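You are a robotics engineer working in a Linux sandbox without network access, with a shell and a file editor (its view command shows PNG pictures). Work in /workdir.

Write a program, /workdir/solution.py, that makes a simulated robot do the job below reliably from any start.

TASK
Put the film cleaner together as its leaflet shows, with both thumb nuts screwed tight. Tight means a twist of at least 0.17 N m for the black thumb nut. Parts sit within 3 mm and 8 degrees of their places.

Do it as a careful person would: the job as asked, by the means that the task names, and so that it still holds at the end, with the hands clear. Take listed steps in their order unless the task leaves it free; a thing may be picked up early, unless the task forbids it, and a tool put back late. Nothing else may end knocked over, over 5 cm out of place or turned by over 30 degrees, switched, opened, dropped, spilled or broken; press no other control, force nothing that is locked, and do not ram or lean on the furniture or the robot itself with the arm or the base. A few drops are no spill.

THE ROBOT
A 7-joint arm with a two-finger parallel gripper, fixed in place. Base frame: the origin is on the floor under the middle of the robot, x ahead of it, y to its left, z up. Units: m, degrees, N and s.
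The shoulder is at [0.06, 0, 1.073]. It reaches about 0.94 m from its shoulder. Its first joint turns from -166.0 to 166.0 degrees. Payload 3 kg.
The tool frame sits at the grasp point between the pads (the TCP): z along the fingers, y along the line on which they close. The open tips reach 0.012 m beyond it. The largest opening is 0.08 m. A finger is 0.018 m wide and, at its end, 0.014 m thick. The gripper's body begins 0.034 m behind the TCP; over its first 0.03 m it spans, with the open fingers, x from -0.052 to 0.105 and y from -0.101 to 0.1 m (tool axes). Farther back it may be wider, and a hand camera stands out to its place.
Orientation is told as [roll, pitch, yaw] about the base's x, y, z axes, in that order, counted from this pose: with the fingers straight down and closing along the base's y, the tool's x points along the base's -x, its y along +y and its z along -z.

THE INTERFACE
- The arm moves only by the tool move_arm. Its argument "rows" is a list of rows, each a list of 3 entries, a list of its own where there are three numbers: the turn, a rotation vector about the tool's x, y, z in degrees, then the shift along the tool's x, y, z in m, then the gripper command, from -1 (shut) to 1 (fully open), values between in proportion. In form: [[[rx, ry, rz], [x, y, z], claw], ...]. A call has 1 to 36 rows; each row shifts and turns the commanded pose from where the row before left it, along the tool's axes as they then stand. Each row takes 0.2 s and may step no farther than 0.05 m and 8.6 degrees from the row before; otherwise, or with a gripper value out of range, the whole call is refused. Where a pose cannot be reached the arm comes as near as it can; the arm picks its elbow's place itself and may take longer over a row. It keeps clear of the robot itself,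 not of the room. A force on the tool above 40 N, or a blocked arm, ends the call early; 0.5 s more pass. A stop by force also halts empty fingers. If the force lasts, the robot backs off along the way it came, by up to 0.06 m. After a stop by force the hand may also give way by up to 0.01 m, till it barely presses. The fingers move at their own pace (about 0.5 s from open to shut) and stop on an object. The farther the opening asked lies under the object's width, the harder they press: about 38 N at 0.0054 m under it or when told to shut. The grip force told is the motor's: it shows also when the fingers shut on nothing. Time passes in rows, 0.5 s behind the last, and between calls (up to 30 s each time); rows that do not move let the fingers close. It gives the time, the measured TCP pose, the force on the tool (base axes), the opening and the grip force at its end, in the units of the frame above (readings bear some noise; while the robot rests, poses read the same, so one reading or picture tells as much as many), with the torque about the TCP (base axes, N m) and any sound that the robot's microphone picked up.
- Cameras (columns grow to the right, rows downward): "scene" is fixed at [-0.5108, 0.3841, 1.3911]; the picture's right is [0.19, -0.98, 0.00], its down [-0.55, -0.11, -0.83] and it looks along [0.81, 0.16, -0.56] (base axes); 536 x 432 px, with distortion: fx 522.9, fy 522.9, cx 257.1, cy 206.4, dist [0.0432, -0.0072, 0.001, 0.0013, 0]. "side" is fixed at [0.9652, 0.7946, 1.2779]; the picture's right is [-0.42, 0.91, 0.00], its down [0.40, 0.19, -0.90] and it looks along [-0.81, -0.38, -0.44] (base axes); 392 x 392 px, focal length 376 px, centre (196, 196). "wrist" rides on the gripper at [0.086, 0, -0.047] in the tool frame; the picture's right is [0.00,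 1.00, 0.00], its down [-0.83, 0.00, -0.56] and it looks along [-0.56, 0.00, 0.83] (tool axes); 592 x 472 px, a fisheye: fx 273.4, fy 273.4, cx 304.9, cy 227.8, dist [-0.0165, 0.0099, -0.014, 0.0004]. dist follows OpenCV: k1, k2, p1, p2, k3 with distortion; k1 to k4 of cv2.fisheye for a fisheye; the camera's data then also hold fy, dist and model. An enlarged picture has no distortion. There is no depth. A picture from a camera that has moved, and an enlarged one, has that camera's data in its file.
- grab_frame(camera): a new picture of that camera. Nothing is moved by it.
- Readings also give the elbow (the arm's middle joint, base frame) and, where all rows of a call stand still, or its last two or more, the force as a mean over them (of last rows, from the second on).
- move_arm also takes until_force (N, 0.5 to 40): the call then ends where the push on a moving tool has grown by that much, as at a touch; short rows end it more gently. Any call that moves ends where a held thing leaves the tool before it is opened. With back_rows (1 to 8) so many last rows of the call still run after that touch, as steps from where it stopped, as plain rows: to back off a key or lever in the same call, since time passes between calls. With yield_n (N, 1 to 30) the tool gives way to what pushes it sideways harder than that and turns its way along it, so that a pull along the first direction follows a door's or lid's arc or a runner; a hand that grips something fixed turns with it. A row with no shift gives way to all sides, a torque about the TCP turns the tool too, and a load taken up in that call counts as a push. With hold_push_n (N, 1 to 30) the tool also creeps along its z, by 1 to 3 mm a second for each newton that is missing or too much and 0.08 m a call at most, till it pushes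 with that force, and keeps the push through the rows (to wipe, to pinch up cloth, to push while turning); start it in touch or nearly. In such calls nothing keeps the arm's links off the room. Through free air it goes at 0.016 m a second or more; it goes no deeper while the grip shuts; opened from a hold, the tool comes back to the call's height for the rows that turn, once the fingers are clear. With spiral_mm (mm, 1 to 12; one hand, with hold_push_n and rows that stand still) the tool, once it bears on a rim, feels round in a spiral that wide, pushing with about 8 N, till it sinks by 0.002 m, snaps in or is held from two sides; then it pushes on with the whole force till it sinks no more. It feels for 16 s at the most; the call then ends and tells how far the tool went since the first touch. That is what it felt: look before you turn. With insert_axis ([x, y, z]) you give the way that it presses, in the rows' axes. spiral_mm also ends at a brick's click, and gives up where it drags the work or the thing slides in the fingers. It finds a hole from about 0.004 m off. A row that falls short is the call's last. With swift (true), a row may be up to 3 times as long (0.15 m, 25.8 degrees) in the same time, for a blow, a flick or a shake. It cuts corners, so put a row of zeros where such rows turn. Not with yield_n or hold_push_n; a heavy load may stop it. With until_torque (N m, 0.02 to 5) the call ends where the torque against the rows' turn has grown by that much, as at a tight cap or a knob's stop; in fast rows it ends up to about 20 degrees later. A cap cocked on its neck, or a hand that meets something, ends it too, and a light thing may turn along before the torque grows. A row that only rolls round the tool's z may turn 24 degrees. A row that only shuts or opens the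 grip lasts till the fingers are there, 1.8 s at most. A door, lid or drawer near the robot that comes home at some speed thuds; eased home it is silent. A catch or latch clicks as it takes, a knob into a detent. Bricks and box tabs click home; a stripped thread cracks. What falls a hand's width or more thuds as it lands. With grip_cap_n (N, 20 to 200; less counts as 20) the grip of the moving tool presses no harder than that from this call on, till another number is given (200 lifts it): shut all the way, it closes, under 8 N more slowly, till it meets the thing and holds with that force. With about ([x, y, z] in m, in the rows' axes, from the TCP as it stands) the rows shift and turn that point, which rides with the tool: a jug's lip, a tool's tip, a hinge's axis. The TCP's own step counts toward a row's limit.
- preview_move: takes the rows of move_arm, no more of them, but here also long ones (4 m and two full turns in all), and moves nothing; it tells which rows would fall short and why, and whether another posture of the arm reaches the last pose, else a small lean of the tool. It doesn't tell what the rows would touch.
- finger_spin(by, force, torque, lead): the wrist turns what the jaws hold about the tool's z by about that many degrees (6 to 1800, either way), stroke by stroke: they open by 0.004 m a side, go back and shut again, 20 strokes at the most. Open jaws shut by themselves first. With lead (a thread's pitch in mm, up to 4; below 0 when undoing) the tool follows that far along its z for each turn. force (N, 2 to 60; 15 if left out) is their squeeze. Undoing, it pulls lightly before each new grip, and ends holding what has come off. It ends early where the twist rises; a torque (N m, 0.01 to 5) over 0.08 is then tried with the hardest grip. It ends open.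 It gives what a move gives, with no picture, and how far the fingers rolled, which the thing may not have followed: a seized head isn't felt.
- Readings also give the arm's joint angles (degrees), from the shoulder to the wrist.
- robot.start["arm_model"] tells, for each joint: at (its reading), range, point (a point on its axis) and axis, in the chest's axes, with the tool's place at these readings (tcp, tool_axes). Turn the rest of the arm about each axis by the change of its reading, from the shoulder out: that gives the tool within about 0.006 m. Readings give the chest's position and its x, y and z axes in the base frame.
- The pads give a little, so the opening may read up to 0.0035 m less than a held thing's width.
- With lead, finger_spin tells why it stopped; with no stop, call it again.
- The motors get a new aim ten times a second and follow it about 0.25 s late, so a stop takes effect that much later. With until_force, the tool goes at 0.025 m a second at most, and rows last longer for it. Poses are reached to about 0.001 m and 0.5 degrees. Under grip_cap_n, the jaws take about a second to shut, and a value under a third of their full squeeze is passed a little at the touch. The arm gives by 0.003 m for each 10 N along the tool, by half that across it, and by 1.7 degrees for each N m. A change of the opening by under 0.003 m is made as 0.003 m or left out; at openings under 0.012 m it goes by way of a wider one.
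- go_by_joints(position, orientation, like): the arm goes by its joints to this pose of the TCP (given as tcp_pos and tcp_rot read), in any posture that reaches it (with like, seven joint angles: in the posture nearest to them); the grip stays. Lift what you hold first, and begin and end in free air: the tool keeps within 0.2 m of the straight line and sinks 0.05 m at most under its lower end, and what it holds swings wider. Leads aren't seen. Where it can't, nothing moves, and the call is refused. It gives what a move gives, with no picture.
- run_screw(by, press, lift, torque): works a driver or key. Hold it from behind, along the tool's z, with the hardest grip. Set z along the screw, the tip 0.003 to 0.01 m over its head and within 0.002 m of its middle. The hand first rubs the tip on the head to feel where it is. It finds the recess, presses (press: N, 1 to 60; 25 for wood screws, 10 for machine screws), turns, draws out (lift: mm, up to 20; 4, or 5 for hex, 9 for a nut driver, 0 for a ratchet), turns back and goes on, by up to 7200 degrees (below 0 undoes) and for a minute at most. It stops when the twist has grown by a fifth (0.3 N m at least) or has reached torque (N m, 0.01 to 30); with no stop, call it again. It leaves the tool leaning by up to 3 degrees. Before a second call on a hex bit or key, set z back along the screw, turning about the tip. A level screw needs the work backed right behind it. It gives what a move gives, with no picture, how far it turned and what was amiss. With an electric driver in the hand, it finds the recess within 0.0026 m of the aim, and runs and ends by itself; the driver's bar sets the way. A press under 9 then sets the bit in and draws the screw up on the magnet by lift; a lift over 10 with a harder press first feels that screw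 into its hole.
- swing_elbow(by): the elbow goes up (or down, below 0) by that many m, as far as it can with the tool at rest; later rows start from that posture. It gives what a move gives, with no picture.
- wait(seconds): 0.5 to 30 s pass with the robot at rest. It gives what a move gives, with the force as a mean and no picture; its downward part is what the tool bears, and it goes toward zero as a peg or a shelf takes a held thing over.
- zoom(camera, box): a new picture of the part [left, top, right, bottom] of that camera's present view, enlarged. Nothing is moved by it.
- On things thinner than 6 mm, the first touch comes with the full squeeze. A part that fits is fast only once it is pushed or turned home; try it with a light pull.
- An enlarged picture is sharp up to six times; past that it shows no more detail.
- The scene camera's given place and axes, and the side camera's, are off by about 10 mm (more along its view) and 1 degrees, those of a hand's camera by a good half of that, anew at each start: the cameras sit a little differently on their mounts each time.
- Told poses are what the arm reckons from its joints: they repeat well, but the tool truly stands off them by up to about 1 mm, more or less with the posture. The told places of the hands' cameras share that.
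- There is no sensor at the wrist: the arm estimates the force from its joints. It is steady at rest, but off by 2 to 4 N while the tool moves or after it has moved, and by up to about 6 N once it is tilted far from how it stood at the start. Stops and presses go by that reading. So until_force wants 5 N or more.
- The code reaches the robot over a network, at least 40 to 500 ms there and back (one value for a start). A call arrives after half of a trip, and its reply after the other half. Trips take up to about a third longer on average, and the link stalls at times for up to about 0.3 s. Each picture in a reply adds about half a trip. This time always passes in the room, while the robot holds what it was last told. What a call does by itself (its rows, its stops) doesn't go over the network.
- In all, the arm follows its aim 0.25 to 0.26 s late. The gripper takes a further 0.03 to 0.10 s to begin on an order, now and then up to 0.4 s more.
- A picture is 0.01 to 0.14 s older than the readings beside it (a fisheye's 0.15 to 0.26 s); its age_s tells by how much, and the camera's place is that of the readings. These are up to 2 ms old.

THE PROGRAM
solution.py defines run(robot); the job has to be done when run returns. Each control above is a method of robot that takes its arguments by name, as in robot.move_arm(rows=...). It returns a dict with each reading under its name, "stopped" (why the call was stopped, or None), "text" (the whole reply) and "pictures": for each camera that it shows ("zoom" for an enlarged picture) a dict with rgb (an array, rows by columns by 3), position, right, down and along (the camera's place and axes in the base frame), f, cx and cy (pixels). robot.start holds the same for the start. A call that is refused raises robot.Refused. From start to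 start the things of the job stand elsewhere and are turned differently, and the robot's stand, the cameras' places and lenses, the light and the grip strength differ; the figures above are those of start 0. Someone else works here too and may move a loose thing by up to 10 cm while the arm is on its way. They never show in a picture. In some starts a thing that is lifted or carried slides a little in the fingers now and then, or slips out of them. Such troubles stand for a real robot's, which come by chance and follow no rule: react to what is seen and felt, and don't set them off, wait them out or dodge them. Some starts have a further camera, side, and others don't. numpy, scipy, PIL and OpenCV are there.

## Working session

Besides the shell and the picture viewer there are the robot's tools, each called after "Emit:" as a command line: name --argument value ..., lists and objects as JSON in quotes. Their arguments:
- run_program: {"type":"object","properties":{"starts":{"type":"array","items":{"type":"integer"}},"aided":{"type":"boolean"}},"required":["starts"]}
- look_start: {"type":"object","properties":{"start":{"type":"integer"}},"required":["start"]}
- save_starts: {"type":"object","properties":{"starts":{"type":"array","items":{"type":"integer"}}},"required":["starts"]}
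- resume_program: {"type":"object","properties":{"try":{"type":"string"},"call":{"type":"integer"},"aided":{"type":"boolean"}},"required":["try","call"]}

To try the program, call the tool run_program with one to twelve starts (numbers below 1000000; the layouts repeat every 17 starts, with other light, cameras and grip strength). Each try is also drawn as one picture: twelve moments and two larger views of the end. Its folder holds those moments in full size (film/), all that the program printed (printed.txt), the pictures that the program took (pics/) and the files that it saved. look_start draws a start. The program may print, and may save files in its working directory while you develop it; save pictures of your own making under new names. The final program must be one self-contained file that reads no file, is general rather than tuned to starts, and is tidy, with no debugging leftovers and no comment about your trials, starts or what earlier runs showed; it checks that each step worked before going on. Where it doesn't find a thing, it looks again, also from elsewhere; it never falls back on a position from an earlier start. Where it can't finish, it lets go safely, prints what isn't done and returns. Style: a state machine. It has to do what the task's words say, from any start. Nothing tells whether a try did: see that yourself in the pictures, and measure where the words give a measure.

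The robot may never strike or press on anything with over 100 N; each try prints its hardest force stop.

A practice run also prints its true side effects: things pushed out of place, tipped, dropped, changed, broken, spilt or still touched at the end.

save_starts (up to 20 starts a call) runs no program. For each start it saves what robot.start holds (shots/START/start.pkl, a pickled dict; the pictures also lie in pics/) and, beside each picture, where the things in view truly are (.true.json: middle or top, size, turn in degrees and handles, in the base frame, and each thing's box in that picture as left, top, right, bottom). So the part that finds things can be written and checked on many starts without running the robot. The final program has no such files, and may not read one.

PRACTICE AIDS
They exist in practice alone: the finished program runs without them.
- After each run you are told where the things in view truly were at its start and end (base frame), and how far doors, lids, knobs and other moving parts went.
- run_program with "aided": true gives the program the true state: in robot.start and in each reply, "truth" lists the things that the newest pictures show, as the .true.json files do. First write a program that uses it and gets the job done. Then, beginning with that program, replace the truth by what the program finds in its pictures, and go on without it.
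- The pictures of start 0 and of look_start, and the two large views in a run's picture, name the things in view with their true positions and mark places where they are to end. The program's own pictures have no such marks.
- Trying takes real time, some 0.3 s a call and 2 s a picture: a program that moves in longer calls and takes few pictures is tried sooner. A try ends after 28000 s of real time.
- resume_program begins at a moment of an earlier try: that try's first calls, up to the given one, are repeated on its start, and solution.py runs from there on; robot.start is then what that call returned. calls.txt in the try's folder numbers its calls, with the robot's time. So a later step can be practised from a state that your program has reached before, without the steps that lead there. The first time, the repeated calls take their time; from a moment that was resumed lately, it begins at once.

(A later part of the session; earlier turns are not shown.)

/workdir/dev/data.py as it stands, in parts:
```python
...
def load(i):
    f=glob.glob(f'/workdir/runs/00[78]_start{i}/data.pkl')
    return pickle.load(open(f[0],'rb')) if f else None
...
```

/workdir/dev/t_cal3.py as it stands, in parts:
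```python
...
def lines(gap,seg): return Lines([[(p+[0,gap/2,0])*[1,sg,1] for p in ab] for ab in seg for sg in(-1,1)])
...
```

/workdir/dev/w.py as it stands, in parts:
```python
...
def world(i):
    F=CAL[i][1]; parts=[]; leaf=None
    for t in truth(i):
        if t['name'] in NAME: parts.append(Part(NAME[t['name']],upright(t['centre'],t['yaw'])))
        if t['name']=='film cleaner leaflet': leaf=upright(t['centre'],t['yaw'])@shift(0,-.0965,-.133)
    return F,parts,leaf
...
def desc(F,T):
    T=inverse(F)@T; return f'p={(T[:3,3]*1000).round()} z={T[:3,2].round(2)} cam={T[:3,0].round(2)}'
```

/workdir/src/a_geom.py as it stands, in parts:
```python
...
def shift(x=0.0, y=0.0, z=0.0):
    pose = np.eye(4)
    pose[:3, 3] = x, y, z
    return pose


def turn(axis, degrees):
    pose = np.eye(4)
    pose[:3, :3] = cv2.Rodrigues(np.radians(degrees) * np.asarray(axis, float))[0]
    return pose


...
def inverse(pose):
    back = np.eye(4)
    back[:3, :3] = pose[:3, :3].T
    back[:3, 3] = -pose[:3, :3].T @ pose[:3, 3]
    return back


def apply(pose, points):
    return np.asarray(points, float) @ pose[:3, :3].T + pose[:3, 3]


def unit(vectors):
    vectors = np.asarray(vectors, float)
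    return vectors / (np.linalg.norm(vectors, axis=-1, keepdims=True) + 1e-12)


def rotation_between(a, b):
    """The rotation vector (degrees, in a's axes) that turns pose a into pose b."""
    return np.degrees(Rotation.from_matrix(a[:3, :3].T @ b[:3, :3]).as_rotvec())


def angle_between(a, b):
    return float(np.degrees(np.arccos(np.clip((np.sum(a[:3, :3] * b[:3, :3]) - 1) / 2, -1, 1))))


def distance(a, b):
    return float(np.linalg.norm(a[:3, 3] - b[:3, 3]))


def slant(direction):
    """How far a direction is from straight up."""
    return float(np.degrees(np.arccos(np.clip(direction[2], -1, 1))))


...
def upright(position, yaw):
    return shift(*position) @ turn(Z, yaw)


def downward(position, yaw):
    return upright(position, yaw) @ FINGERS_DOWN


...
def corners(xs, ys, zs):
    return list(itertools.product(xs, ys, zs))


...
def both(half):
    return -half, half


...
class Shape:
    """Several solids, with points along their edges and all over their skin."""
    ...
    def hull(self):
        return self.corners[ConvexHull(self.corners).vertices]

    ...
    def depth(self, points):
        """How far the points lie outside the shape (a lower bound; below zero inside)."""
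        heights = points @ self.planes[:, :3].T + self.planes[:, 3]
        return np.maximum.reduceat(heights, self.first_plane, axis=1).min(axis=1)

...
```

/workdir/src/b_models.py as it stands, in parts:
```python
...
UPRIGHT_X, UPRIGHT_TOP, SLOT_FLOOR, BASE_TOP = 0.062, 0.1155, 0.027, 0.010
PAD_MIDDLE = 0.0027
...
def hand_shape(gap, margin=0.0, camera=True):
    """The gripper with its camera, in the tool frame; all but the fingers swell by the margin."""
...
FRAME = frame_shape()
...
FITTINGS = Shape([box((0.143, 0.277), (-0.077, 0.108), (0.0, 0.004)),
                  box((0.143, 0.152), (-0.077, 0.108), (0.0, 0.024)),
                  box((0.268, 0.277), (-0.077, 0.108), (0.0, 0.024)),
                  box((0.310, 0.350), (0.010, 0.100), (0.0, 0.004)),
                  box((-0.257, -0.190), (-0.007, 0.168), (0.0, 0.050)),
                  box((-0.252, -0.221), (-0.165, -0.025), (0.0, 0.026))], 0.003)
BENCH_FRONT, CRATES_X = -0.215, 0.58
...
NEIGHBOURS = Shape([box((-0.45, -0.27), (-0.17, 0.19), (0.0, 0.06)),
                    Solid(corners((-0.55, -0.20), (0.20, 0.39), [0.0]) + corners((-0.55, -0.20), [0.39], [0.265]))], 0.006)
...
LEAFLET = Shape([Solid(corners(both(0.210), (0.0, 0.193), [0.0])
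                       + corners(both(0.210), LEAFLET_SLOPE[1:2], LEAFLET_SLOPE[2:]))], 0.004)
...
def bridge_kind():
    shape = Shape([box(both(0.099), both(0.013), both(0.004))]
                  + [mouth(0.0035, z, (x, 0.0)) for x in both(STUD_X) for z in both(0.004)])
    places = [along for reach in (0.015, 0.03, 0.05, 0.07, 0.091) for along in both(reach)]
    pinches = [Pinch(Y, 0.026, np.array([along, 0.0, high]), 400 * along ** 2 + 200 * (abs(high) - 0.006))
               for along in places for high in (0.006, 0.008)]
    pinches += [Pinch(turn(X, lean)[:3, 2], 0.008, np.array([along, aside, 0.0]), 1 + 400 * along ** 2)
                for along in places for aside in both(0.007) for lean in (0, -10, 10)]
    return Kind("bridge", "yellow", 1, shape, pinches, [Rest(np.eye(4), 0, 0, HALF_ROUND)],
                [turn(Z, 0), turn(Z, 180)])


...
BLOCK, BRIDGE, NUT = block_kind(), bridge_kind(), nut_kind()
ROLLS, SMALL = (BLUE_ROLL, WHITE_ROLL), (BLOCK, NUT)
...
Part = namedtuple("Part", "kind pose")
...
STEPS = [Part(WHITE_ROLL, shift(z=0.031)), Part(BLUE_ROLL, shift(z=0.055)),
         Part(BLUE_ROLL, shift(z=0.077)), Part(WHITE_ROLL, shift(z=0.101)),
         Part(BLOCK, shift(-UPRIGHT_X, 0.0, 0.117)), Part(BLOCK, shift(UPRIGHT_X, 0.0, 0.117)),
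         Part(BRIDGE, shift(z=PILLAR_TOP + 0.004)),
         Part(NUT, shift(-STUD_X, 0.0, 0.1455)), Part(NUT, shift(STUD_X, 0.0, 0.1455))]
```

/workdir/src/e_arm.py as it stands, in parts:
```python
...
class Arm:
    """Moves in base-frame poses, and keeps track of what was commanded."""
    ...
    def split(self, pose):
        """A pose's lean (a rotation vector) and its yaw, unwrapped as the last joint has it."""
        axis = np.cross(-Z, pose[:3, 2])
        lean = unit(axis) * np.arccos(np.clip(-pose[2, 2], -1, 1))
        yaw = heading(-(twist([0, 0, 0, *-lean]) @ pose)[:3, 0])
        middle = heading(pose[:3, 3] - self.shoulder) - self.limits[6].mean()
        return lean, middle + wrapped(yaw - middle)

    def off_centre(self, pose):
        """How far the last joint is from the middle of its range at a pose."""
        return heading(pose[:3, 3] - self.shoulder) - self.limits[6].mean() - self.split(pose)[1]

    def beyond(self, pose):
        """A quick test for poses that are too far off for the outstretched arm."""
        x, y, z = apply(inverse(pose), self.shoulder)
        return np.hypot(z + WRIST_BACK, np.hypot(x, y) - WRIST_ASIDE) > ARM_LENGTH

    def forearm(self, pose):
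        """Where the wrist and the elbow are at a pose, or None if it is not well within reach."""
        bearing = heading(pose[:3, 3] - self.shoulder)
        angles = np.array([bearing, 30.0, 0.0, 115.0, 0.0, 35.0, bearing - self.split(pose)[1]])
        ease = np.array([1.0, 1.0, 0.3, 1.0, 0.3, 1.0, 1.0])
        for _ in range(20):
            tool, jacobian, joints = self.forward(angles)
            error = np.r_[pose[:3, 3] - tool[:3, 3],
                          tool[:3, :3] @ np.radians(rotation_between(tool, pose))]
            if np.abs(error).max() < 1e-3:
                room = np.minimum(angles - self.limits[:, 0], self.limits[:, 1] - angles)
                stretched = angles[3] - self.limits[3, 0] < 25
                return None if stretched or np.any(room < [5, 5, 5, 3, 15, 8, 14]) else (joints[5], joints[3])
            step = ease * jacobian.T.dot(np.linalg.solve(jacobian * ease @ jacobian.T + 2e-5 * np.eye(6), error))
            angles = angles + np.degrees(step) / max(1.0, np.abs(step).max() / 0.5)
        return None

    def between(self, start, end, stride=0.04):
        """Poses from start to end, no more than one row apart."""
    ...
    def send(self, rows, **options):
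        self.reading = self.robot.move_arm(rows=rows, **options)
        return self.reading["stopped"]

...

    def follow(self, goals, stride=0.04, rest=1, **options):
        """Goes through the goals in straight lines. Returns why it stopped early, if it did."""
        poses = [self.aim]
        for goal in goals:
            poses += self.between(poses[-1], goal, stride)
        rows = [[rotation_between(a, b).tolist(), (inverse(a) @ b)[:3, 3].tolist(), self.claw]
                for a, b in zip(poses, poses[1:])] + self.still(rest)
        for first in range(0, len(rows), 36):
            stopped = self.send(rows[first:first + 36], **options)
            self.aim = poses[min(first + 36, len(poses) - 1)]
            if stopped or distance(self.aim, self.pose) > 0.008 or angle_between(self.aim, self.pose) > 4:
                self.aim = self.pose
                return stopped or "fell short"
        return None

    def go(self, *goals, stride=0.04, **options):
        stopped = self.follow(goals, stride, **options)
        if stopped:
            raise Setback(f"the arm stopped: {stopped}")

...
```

```bash
cd /workdir && sed -i 's/return Kind("bridge", "yellow", 1, shape, pinches, \[Rest(np.eye(4), 0, 0, HALF_ROUND)\],/return Kind("bridge", "yellow", 1, shape, pinches, [Rest(np.eye(4), 0, 68, HALF_ROUND)],/; s/400 \* along \*\* 2 + 200 \* (abs(high) - 0.006))/400 * along ** 2 + 200 * (high - 0.006))/' src/b_models.py && cat > src/f_plan.py <<'EOF'


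# ---------------------------------------------------------------- planning

# The hold is the tool's pose in the part's frame; the gap is the opening to come and go with.
Grasp = namedtuple("Grasp", "cost hold width gap")
# Where a held part is let go, and from how far above it is lowered.
Placing = namedtuple("Placing", "cost pose entry")
# A part to pick up, either to seat it or to lay it elsewhere.
Task = namedtuple("Task", "cost part grasp seats")

STEEPEST = 60
FIRST_LOOK, LAST_LOOK = 0.10, 0.045
RELEASE_PLAY = 0.008


def raised(pose, height):
    return shift(z=height) @ pose


def backed(tool, length):
    return tool @ shift(z=-length)


def planned_hand(gap):
    return hand_shape(round(gap, 3), 0.002)


def rank_of(part):
    return max(part.kind.rests, key=lambda rest: rest.pose[2, :3] @ part.pose[2, :3]).rank


@functools.cache
def drafts(kind):
    """Every hold on a kind of part that is worth trying, with its width and its cost."""
    pitches = np.arange(-180, 180, 6 if kind not in SMALL else 3)
    swings = np.array([turn(Y, pitch) @ shift(z=-PAD_MIDDLE) for pitch in pitches])
    holds = []
    for pinch, sign in itertools.product(kind.pinches, (1, -1)):
        base = shift(*pinch.spot)
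        forward = unit(np.cross(X if abs(pinch.axis[2]) > 0.9 else np.cross(pinch.axis, Z), -pinch.axis))
        base[:3, :3] = np.c_[np.cross(sign * pinch.axis, forward), sign * pinch.axis, forward]
        holds.append(base @ swings)
    widths, costs = np.repeat([(round(pinch.width, 3), pinch.cost) for pinch in kind.pinches], 2 * len(pitches), axis=0).T
    return np.vstack(holds), widths, costs + 0.3 * np.tile(pitches % 90 != 0, 2 * len(kind.pinches))


def lowest(ups, holds, widths):
    """How far the hand reaches down from a part's middle, given the way up in the part's axes."""
    in_tool = np.einsum("nij,ni->nj", holds[:, :3, :3], ups)
    lows = np.sum(ups * holds[:, :3, 3], axis=1)
    for width in np.unique(widths):
        lows[widths == width] += (in_tool[widths == width] @ planned_hand(width + 0.005).hull.T).min(axis=1)
    return lows


def seatable(kind, holds):
    """Which holds are fit to seat a part with: the camera must see it, and the fingers have room."""
    across, closing, forward, spot = np.moveaxis(holds[:, :3], 2, 0)
    if kind is NUT:
        return (forward[:, 2] < -0.997) & (np.hypot(*spot[:, :2].T) < 0.004)
    if kind is BLOCK:
        return (np.abs(closing[:, 1]) > 0.99) & (forward[:, 2] < -0.45)
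    in_sight = (spot[:, 0] + 0.092 * across[:, 0]) * np.sign(across[:, 0]) > kind.shape.solids[0].corners[:, 0].max()
    return in_sight & (np.abs(forward[:, 0]) < 0.6 if kind in ROLLS else (forward[:, 2] < -0.7) & (np.abs(closing[:, 1]) > 0.98))


def layings(kind, holds, widths, worst_rank):
    """For each hold, the cost of laying the part on the bench, and the way up in the part's axes."""
    costs, ups = np.full(len(holds), np.inf), np.zeros((len(holds), 3))
    axes = holds[:, :3, 1] if kind in SMALL else np.tile(X, (len(holds), 1))
    for rest in kind.rests:
        if rest.slack is None or rest.rank > worst_rank:
            continue
        for swing in np.unique(np.linspace(-1, 1, 9) * rest.slack):
            up = Rotation.from_rotvec(np.radians(swing) * axes).apply(rest.pose[2, :3])
            tilt = np.degrees(np.arccos(np.clip(-np.sum(up * holds[:, :3, 2], axis=1), -1, 1)))
            cost = 3 * rest.rank + 0.01 * tilt + 0.05 * abs(swing) * (kind not in ROLLS)
            better = np.flatnonzero((cost < costs) & (tilt <= STEEPEST))
            ground = (up[better] @ kind.shape.hull.T).min(axis=1)
            better = better[lowest(up[better], holds[better], widths[better]) > ground + 0.001]
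            costs[better], ups[better] = cost[better], up[better]
    return costs, ups


class Space:
    """The things on the bench, and the ways for the hand among them."""

    def __init__(self, arm, frame, things):
        self.arm, self.frame, self.top = arm, frame, frame[2, 3]
        self.points = np.vstack([apply(pose, shape.skin) for shape, pose in things])

    def room(self, shape, pose, most=0.012):
        """The distance between a shape and the nearest thing, up to a limit."""
        local = apply(inverse(pose), self.points)
        for axis in range(3):
            local = local[(local[:, axis] > shape.low[axis] - most)
                          & (local[:, axis] < shape.high[axis] + most)]
        return float(shape.depth(local).min(initial=most)) if len(local) else most

    def height(self, shape, pose):
        return float(apply(pose, shape.hull)[:, 2].min() - self.top)

    def floating(self, part):
        """How far a part is from just touching what is under it."""
        return abs(min(self.height(part.kind.shape, part.pose), self.room(part.kind.shape, part.pose)))

    def hand_room(self, tool, gap, most=0.012):
        hand = planned_hand(gap)
        _, _, low = (extent := apply(inverse(self.frame) @ tool, hand.hull)).min(axis=0)
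        return -1.0 if low < 0.001 or extent[:, 0].max() > CRATES_X else self.room(hand, tool, most)

    def within_reach(self, tool):
        """Whether the arm gets there with its wrist and forearm clear of everything."""
        joints = self.arm.forearm(tool) if slant(-tool[:3, 2]) <= STEEPEST + 1 else None
        if joints is None:
            return False
        wrist, elbow = joints
        along = np.clip((self.points - wrist) @ unit(elbow - wrist), 0, None)
        apart = np.linalg.norm(self.points - wrist - np.outer(along, unit(elbow - wrist)), axis=1)
        x, _, z = apply(inverse(self.frame), wrist)
        return apart.min() > 0.095 and z > 0.075 and x < CRATES_X - 0.06

    def lookout(self, eye, target, mount):
        """A pose of the tool that has the camera at or near the eye, facing the target."""
        for pull in np.arange(0.0, 0.13, 0.03):
            spot = eye + pull * unit((self.arm.comfortable(eye) - eye))
            options = []
            for yaw in range(0, 360, 30):
                tool = downward(np.zeros(3), yaw)
                along, wanted = (tool @ mount)[:3, 2], unit(target - spot)
                off = np.degrees(np.arccos(np.clip(along @ wanted, -1, 1)))
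                for tilt in {max(0.0, off - 10), max(0.0, off - 22)}:
                    pose = turn(unit(np.cross(along, wanted)), tilt) @ tool
                    pose[:3, 3] = spot - pose[:3, :3] @ mount[:3, 3]
                    swing = abs(self.arm.split(pose)[1] - self.arm.split(self.arm.aim)[1])
                    if tilt < 35:
                        options.append((off - 0.5 * tilt + 0.08 * swing, pose))
            for _, pose in sorted(options, key=lambda option: option[0]):
                if not self.arm.beyond(pose) and self.hand_room(pose, 0.08, 0.03) >= 0.03 and self.within_reach(pose):
                    return pose
        return None

    def grasps(self, part, surcharge=0.0, failed=()):
        """The grasps that the hand can get to, roughly the best first."""
        holds, widths, costs = drafts(part.kind)
        up = part.pose[2, :3]
        tilts = np.degrees(np.arccos(np.clip(-holds[:, :3, 2] @ up, -1, 1)))
        costs = costs + 0.02 * tilts
        for tool in failed:
            hold = inverse(part.pose) @ tool
            alike = np.sum(holds[:, :3, :3] * hold[:3, :3], axis=(1, 2)) > 2.95
            costs = costs + 2 * (alike & (np.linalg.norm(holds[:, :3, 3] - hold[:3, 3], axis=1) < 0.013))
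        order = np.argsort(costs + surcharge, kind="stable")
        order = order[np.isfinite((costs + surcharge)[order]) & (tilts[order] <= STEEPEST)]
        lows = lowest(np.tile(up, (len(order), 1)), holds[order], widths[order])
        for index in order[lows + part.pose[2, 3] - self.top > 0.001]:
            grasp = self.grasp(part, holds[index], widths[index], costs[index])
            if grasp is not None:
                yield grasp

    def grasp(self, part, hold, width, cost=0.0, need=0.0012):
        """This hold with the best opening for it, if the way in and the way up are clear."""
        tool = part.pose @ hold
        if self.arm.beyond(tool) or self.hand_room(tool, width + 0.005) < need:
            return None
        best = None
        for play, penalty in ((0.016, 0.0), (0.009, 0.3), (0.005, 0.9)):
            room = 1.0
            for back in (0.0, 0.012, 0.025, LAST_LOOK, 0.07, FIRST_LOOK):
                room = min(room, self.hand_room(backed(tool, back), width + play))
                if room < need:
                    break
            else:
                total = cost + penalty + 200 * max(0.0, 0.006 - room)
                if best is None or total < best.cost:
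                    best = Grasp(total, hold, width, width + play)
                if room >= 0.006:
                    break
        if best is None or not all(self.within_reach(pose) for pose in (tool, backed(tool, FIRST_LOOK), raised(tool, 0.04))):
            return None
        lifts = (self.hand_room(raised(tool, up), width) for up in np.arange(0.01, 0.16, 0.012))
        return best if all(room > need for room in lifts) else None

    def seating(self, step, hold, width, near=None):
        """The best way to bring a held part down to its place, keeping near a pose of the tool."""
        kind, gap = step.kind, width + RELEASE_PLAY
        if not seatable(kind, hold[None])[0]:
            return None
        entry = UPRIGHT_TOP + 0.014 - step.pose[2, 3] if kind in ROLLS else 0.024
        best = None
        for symmetry in kind.symmetries:
            seat = self.frame @ step.pose @ symmetry
            tool = seat @ hold
            cost = 0.012 * slant(-tool[:3, 2]) + 0.004 * abs(self.arm.off_centre(tool)) * (1 if kind is NUT else 0.3)
            cost += 0.0 if near is None else 0.05 * angle_between(near, tool)
            if slant(-tool[:3, 2]) > (40 if kind in ROLLS else STEEPEST) or best is not None and cost >= best.cost:
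                continue
            drop, least = entry + 0.03, 1.0
            while drop > 0:
                room = self.hand_room(raised(tool, drop), gap, 0.02)
                lower = max(0.0, drop - max(room, 0.003))
                if self.hand_room(raised(tool, lower), gap) < (0.0025 if kind in ROLLS else 0.0003):
                    break
                drop, least = lower, min(least, room)
            cost += 50 * drop + 100 * max(0.0, 0.005 - least)
            if drop > (max(0.0, entry - 0.024) if kind in ROLLS else 0.003) or best is not None and cost >= best.cost:
                continue
            down = raised(tool, drop)
            leaving = (self.hand_room(backed(down, back), gap) for back in np.arange(0.01, 0.07, 0.01))
            if all(room > 0.0003 for room in leaving) and self.within_reach(down) and self.within_reach(raised(tool, entry)):
                best = Placing(cost, raised(seat, drop), entry - drop)
        return best

    @functools.cache
    def free_spots(self, kind):
        """Bare places on the bench, the handiest first."""
        spots = [(x, y) for x in np.arange(-0.15, 0.37, 0.03) for y in (-0.13, -0.10, 0.11, 0.14)]
        spots.sort(key=lambda spot: np.hypot(spot[0] + 0.03, 2 * (spot[1] + 0.13)))
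        size = np.abs(kind.shape.corners[:, :2]).max(axis=0) + (0.035 if kind in SMALL else np.array([0.012, 0.025]))
        patch = Shape([box(both(size[0]), both(size[1]), (-0.001, 0.2), drawn=False)])
        places = (upright([*spot, 0.0], yaw) for spot in spots for yaw in (90, 270, 0, 180, 45, 135, 225, 315))
        places = (self.frame @ place for place in places if apply(place, patch.corners)[:, 1].min() > BENCH_FRONT - 0.002)
        return list(itertools.islice((place for place in places if self.room(patch, place) > 0), 64))

    def setting_down(self, kind, hold, width, worst_rank):
        """A way to lay a held part on a bare place, as near to the right way up as may be."""
        (cost,), (up,) = layings(kind, hold[None], np.array([round(width, 3)]), worst_rank)
        if not np.isfinite(cost):
            return None
        lying = turn(unit(np.cross(up, Z)), slant(up))
        lying = raised(lying, -apply(lying, kind.shape.corners)[:, 2].min())
        for spot in self.free_spots(kind):
            tool = spot @ lying @ hold
            path = [raised(tool, height) for height in (0.0, 0.02, 0.05, 0.09)] + [backed(tool, 0.06)]
            if all(self.room(planned_hand(width + 0.012), pose) > 0.006 for pose in path) \
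                    and self.within_reach(tool) and self.within_reach(path[2]):
                return Placing(cost, spot @ lying, 0.02)
        return None

    def task(self, part, step, failed):
        """The best way to take a part to its seat, if a step is given, or else to a bare place."""
        kind, (holds, widths, _) = part.kind, drafts(part.kind)

        def cheapest(surcharge, placing, seats):
            grasps = itertools.islice(self.grasps(part, surcharge, failed), 60)
            pairs = ((grasp, placing(grasp)) for grasp in grasps)
            tasks = (Task(grasp.cost + placed.cost + 4 * (not seats), part, grasp, seats) for grasp, placed in pairs if placed)
            return min(itertools.islice(tasks, 6), key=lambda task: task.cost, default=None)

        direct = step and cheapest(np.where(seatable(kind, holds), 0, np.inf),
                                   lambda grasp: self.seating(step, grasp.hold, grasp.width), True)
        if direct and direct.cost < 5:
            return direct
        aside = cheapest(layings(kind, holds, widths, rank_of(part))[0],
                         lambda grasp: self.setting_down(kind, grasp.hold, grasp.width, rank_of(part)), False)
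        return min(filter(None, (direct, aside)), key=lambda task: task.cost, default=None)

    def climb(self, pose, level):
        """Waypoints up to a level: straight up as far as the arm can, then towards easier reach."""
        heights = np.linspace(max(0.0, level - pose[2, 3]), 0.0, 7)
        straight = next((raised(pose, height) for height in heights if self.arm.forearm(raised(pose, height))), pose)
        top = raised(pose, heights[0])
        for _ in range(8):
            if self.arm.forearm(top):
                break
            top = shift(*0.02 * unit(self.arm.comfortable(top[:3, 3]) - top[:3, 3])) @ top
        return [straight, top]

    def route(self, start, end, gap, load=None):
        """Waypoints that rise from start, cross over everything as low as may be, and sink to end."""
        def apart(a, b):
            return distance(a, b) + 0.002 * angle_between(a, b)

        def lack(pose):
            slack = min(0.012, 0.3 * apart(pose, start), 0.3 * apart(pose, end))
            moving = [(planned_hand(gap), pose)] + ([(load.kind.shape, pose @ load.pose)] if load else [])
            return max(max(slack - self.room(*body), 3 * slack - self.height(*body)) for body in moving)

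        routes = []
        for level in self.top + np.array([0.07, 0.11, 0.15, 0.19, 0.22, 0.25, 0.29, 0.33]):
            stops = self.climb(start, level) + self.climb(end, level)[::-1]
            poses = [pose for a, b in itertools.pairwise(stops) for pose in self.arm.between(a, b, 0.012)]
            worst = max(map(lack, poses))
            if worst <= 0 and all(self.within_reach(pose) for pose in poses[3:-1:4]):
                return stops + [end]
            routes.append((max(worst, 0), stops + [end]))
        return min(routes, key=lambda route: route[0])[1]
EOF
python - <<'EOF'
s=open('/workdir/src/e_arm.py').read()
s=s.replace('''    def forearm(self, pose):''','''    def comfortable(self, point):
        """The point at the same height and bearing that is at an easy distance."""
        return np.r_[self.shoulder[:2] + 0.55 * unit(point[:2] - self.shoulder[:2]), point[2]]

    def forearm(self, pose):''')
a=s.index('    def follow('); b=s.index('    def go(')
s=s[:a]+'''    def follow(self, goals, stride=0.04, **options):
        """Goes through the goals in straight lines. Returns why it stopped early, if it did."""
        poses = [self.aim]
        for goal in goals:
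            if distance(poses[-1], goal) > 1e-4 or angle_between(poses[-1], goal) > 0.05:
                poses += self.between(poses[-1], goal, stride) + [goal]
        rows = [[rotation_between(a, b).tolist(), (inverse(a) @ b)[:3, 3].tolist(), self.claw]
                for a, b in itertools.pairwise(poses)]
        for first in range(0, len(rows), 36):
            stopped = self.send(rows[first:first + 36], **options)
            self.aim = poses[min(first + 36, len(rows))]
            if stopped or distance(self.aim, self.pose) > 0.008 or angle_between(self.aim, self.pose) > 4:
                self.aim = self.pose
                return stopped or "it fell short"
        return None

'''+s[b:]
open('/workdir/src/e_arm.py','w').write(s)
EOF
cat > dev/t_plan.py <<'EOF'
exec(open('/workdir/dev/w.py').read())
for i in map(int,sys.argv[1:]):
    class R: start=load(i)['start']
    a=Arm(R); F,parts,leaf=world(i); fixed=[(FRAME,F),(FITTINGS,F),(NEIGHBOURS,F),(LEAFLET,leaf)]
    print('== layout',i)
    for n,step in enumerate(STEPS):
        t0=time.time(); res=[]
        for p in [p for p in parts if p.kind is step.kind]:
            sp=Space(a,F,fixed+[(q.kind.shape,q.pose) for q in parts if q is not p])
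            t=sp.task(p,step,[])
            if t: res.append((t,sp))
            else: print('  NO TASK',p.kind.name,apply(inverse(F),p.pose[:3,3]))
        if not res: print(n,'FAIL'); continue
        t,sp=min(res,key=lambda r:r[0].cost); p,g=t.part,t.grasp
        pl=sp.seating(step,g.hold,g.width) if t.seats else sp.setting_down(p.kind,g.hold,g.width,0)
        parts=[q for q in parts if q is not p]; fixed.append((step.kind.shape,F@step.pose)); t1=time.time()
        rt=sp.route(raised(p.pose@g.hold,.02),raised(pl.pose@g.hold,pl.entry),g.width,Part(p.kind,inverse(g.hold)))
        print(n,step.kind.colour,t.seats,f'c={t.cost:.1f} +{(g.gap-g.width)*1000:.0f}',(g.hold[:3,3]*1000).round(),desc(F,p.pose@g.hold),'| put',desc(F,pl.pose@g.hold),f'lev {rt[1][2,3]-.74:.2f} {t1-t0:.1f}s {time.time()-t1:.1f}s')
EOF
export OMP_NUM_THREADS=1 OPENBLAS_NUM_THREADS=1; python dev/t_plan.py 0 11
```

```text
== layout 0
0 white True c=0.8 +16 [-12.   0.   3.] p=[ 329. -154.   16.] z=[ 0.  0. -1.] cam=[ 0.96 -0.28  0.  ] | put p=[12.  1. 38.] z=[-0.   -0.5  -0.87] cam=[ 1. -0.  0.] lev 0.19 5.4s 0.1s
1 blue True c=0.9 +16 [-21.   0.   3.] p=[ 96. -88.  14.] z=[ 0.  0. -1.] cam=[-0.49 -0.87  0.  ] | put p=[21. -1. 59.] z=[ 0.    0.42 -0.91] cam=[ 1. -0.  0.] lev 0.19 9.9s 0.1s
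2 blue False c=9.1 +16 [67. -0.  6.] p=[-119.   47.   17.] z=[ 0.22 -0.06 -0.97] cam=[0.97 0.12 0.21] | put p=[ -30. -197.   17.] z=[-0.04  0.21 -0.98] cam=[0.01 0.98 0.21] lev 0.19 9.2s 0.1s
3 white True c=0.9 +16 [-12.   0.   3.] p=[175. 165.  16.] z=[ 0.02  0.08 -1.  ] cam=[ 0.97 -0.26  0.  ] | put p=[ 12.   0. 104.] z=[-0. -0. -1.] cam=[ 1. -0.  0.] lev 0.19 1.0s 0.1s
4 red True c=0.1 +16 [ 0.  0. 13.] p=[ 34. 154.  25.] z=[ 0.  0. -1.] cam=[0.64 0.77 0.  ] | put p=[-62.   0. 130.] z=[ 0.  0. -1.] cam=[ 1. -0.  0.] lev 0.15 0.5s 0.1s
5 red True c=1.0 +16 [ 1.  0. 13.] p=[313. 201.  25.] z=[-0.06  0.3  -0.95] cam=[ 0.18 -0.93 -0.31] | put p=[ 63.  -0. 130.] z=[-0.31  0.   -0.95] cam=[ 0.95 -0.   -0.31] lev 0.19 0.3s 0.1s
6 yellow True c=4.9 +16 [92.  0. 10.] p=[ 96. 100.  15.] z=[-0.4  -0.06 -0.91] cam=[ 0.9   0.13 -0.41] | put p=[ 92.   0. 144.] z=[-0.41  0.   -0.91] cam=[ 0.91 -0.   -0.41] lev 0.19 0.4s 0.1s
7 black True c=0.0 +16 [0. 0. 9.] p=[ 144. -156.   16.] z=[ 0.  0. -1.] cam=[ 0.63 -0.78  0.  ] | put p=[-88.   0. 154.] z=[ 0.  0. -1.] cam=[ 0.71 -0.71  0.  ] lev 0.15 0.8s 0.1s
8 black True c=0.1 +16 [0. 0. 9.] p=[269. 134.  16.] z=[ 0.  0. -1.] cam=[0.26 0.97 0.  ] | put p=[ 88.   0. 154.] z=[ 0.  0. -1.] cam=[ 0.71 -0.71  0.  ] lev 0.15 0.5s 0.1s
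== layout 11
0 white True c=1.1 +16 [12.  0.  3.] p=[223.  -9.  25.] z=[ 0.  0. -1.] cam=[1. 0. 0.] | put p=[-12.   1.  41.] z=[-0.   -0.5  -0.87] cam=[-1.  0.  0.] lev 0.19 5.1s 0.1s
1 blue True c=0.8 +16 [-12.   0.   3.] p=[ 208. -150.   14.] z=[ 0.  0. -1.] cam=[0.98 0.17 0.  ] | put p=[12.  1. 63.] z=[-0.   -0.5  -0.87] cam=[ 1. -0.  0.] lev 0.19 4.5s 0.1s
2 blue True c=3.1 +16 [-12.  -1.   8.] p=[203. 168.  19.] z=[ 0.02  0.2  -0.98] cam=[0.91 0.4  0.1 ] | put p=[-12.   1.  86.] z=[ 0.1  -0.17 -0.98] cam=[0.99 0.02 0.1 ] lev 0.19 1.7s 0.1s
3 white True c=4.3 +16 [44.  1.  8.] p=[41. 97. 21.] z=[-0.19 -0.29 -0.94] cam=[ 0.86  0.42 -0.3 ] | put p=[ 44.   0. 109.] z=[-0.31  0.   -0.95] cam=[ 0.95  0.   -0.31] lev 0.19 13.8s 0.1s
4 red True c=0.0 +16 [ 0.  0. 13.] p=[341. -86.  25.] z=[ 0.  0. -1.] cam=[ 0.11 -0.99  0.  ] | put p=[-62.   0. 130.] z=[ 0.  0. -1.] cam=[ 1. -0.  0.] lev 0.19 0.5s 0.1s
5 red True c=0.1 +16 [ 0.  0. 13.] p=[390. 132.  25.] z=[ 0.  0. -1.] cam=[ 0.97 -0.22  0.  ] | put p=[ 62.   0. 130.] z=[ 0.  0. -1.] cam=[ 1. -0.  0.] lev 0.19 0.2s 0.1s
6 yellow True c=0.6 +16 [-15.   0.   9.] p=[-40. 135.  13.] z=[ 0.  0. -1.] cam=[-0.97 -0.24  0.  ] | put p=[ 15.   0. 143.] z=[ 0.  0. -1.] cam=[ 1. -0.  0.] lev 0.19 0.3s 0.1s
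7 black True c=0.0 +16 [0. 0. 9.] p=[361. 227.  16.] z=[ 0.  0. -1.] cam=[ 0.52 -0.86  0.  ] | put p=[-88.   0. 154.] z=[ 0.  0. -1.] cam=[ 0.71 -0.71  0.  ] lev 0.11 0.7s 0.1s
8 black True c=0.0 +16 [0. 0. 9.] p=[ 293. -127.   16.] z=[ 0.  0. -1.] cam=[ 0.44 -0.9   0.  ] | put p=[ 88.   0. 154.] z=[ 0.  0. -1.] cam=[ 0.71 -0.71  0.  ] lev 0.11 0.4s 0.1s
```

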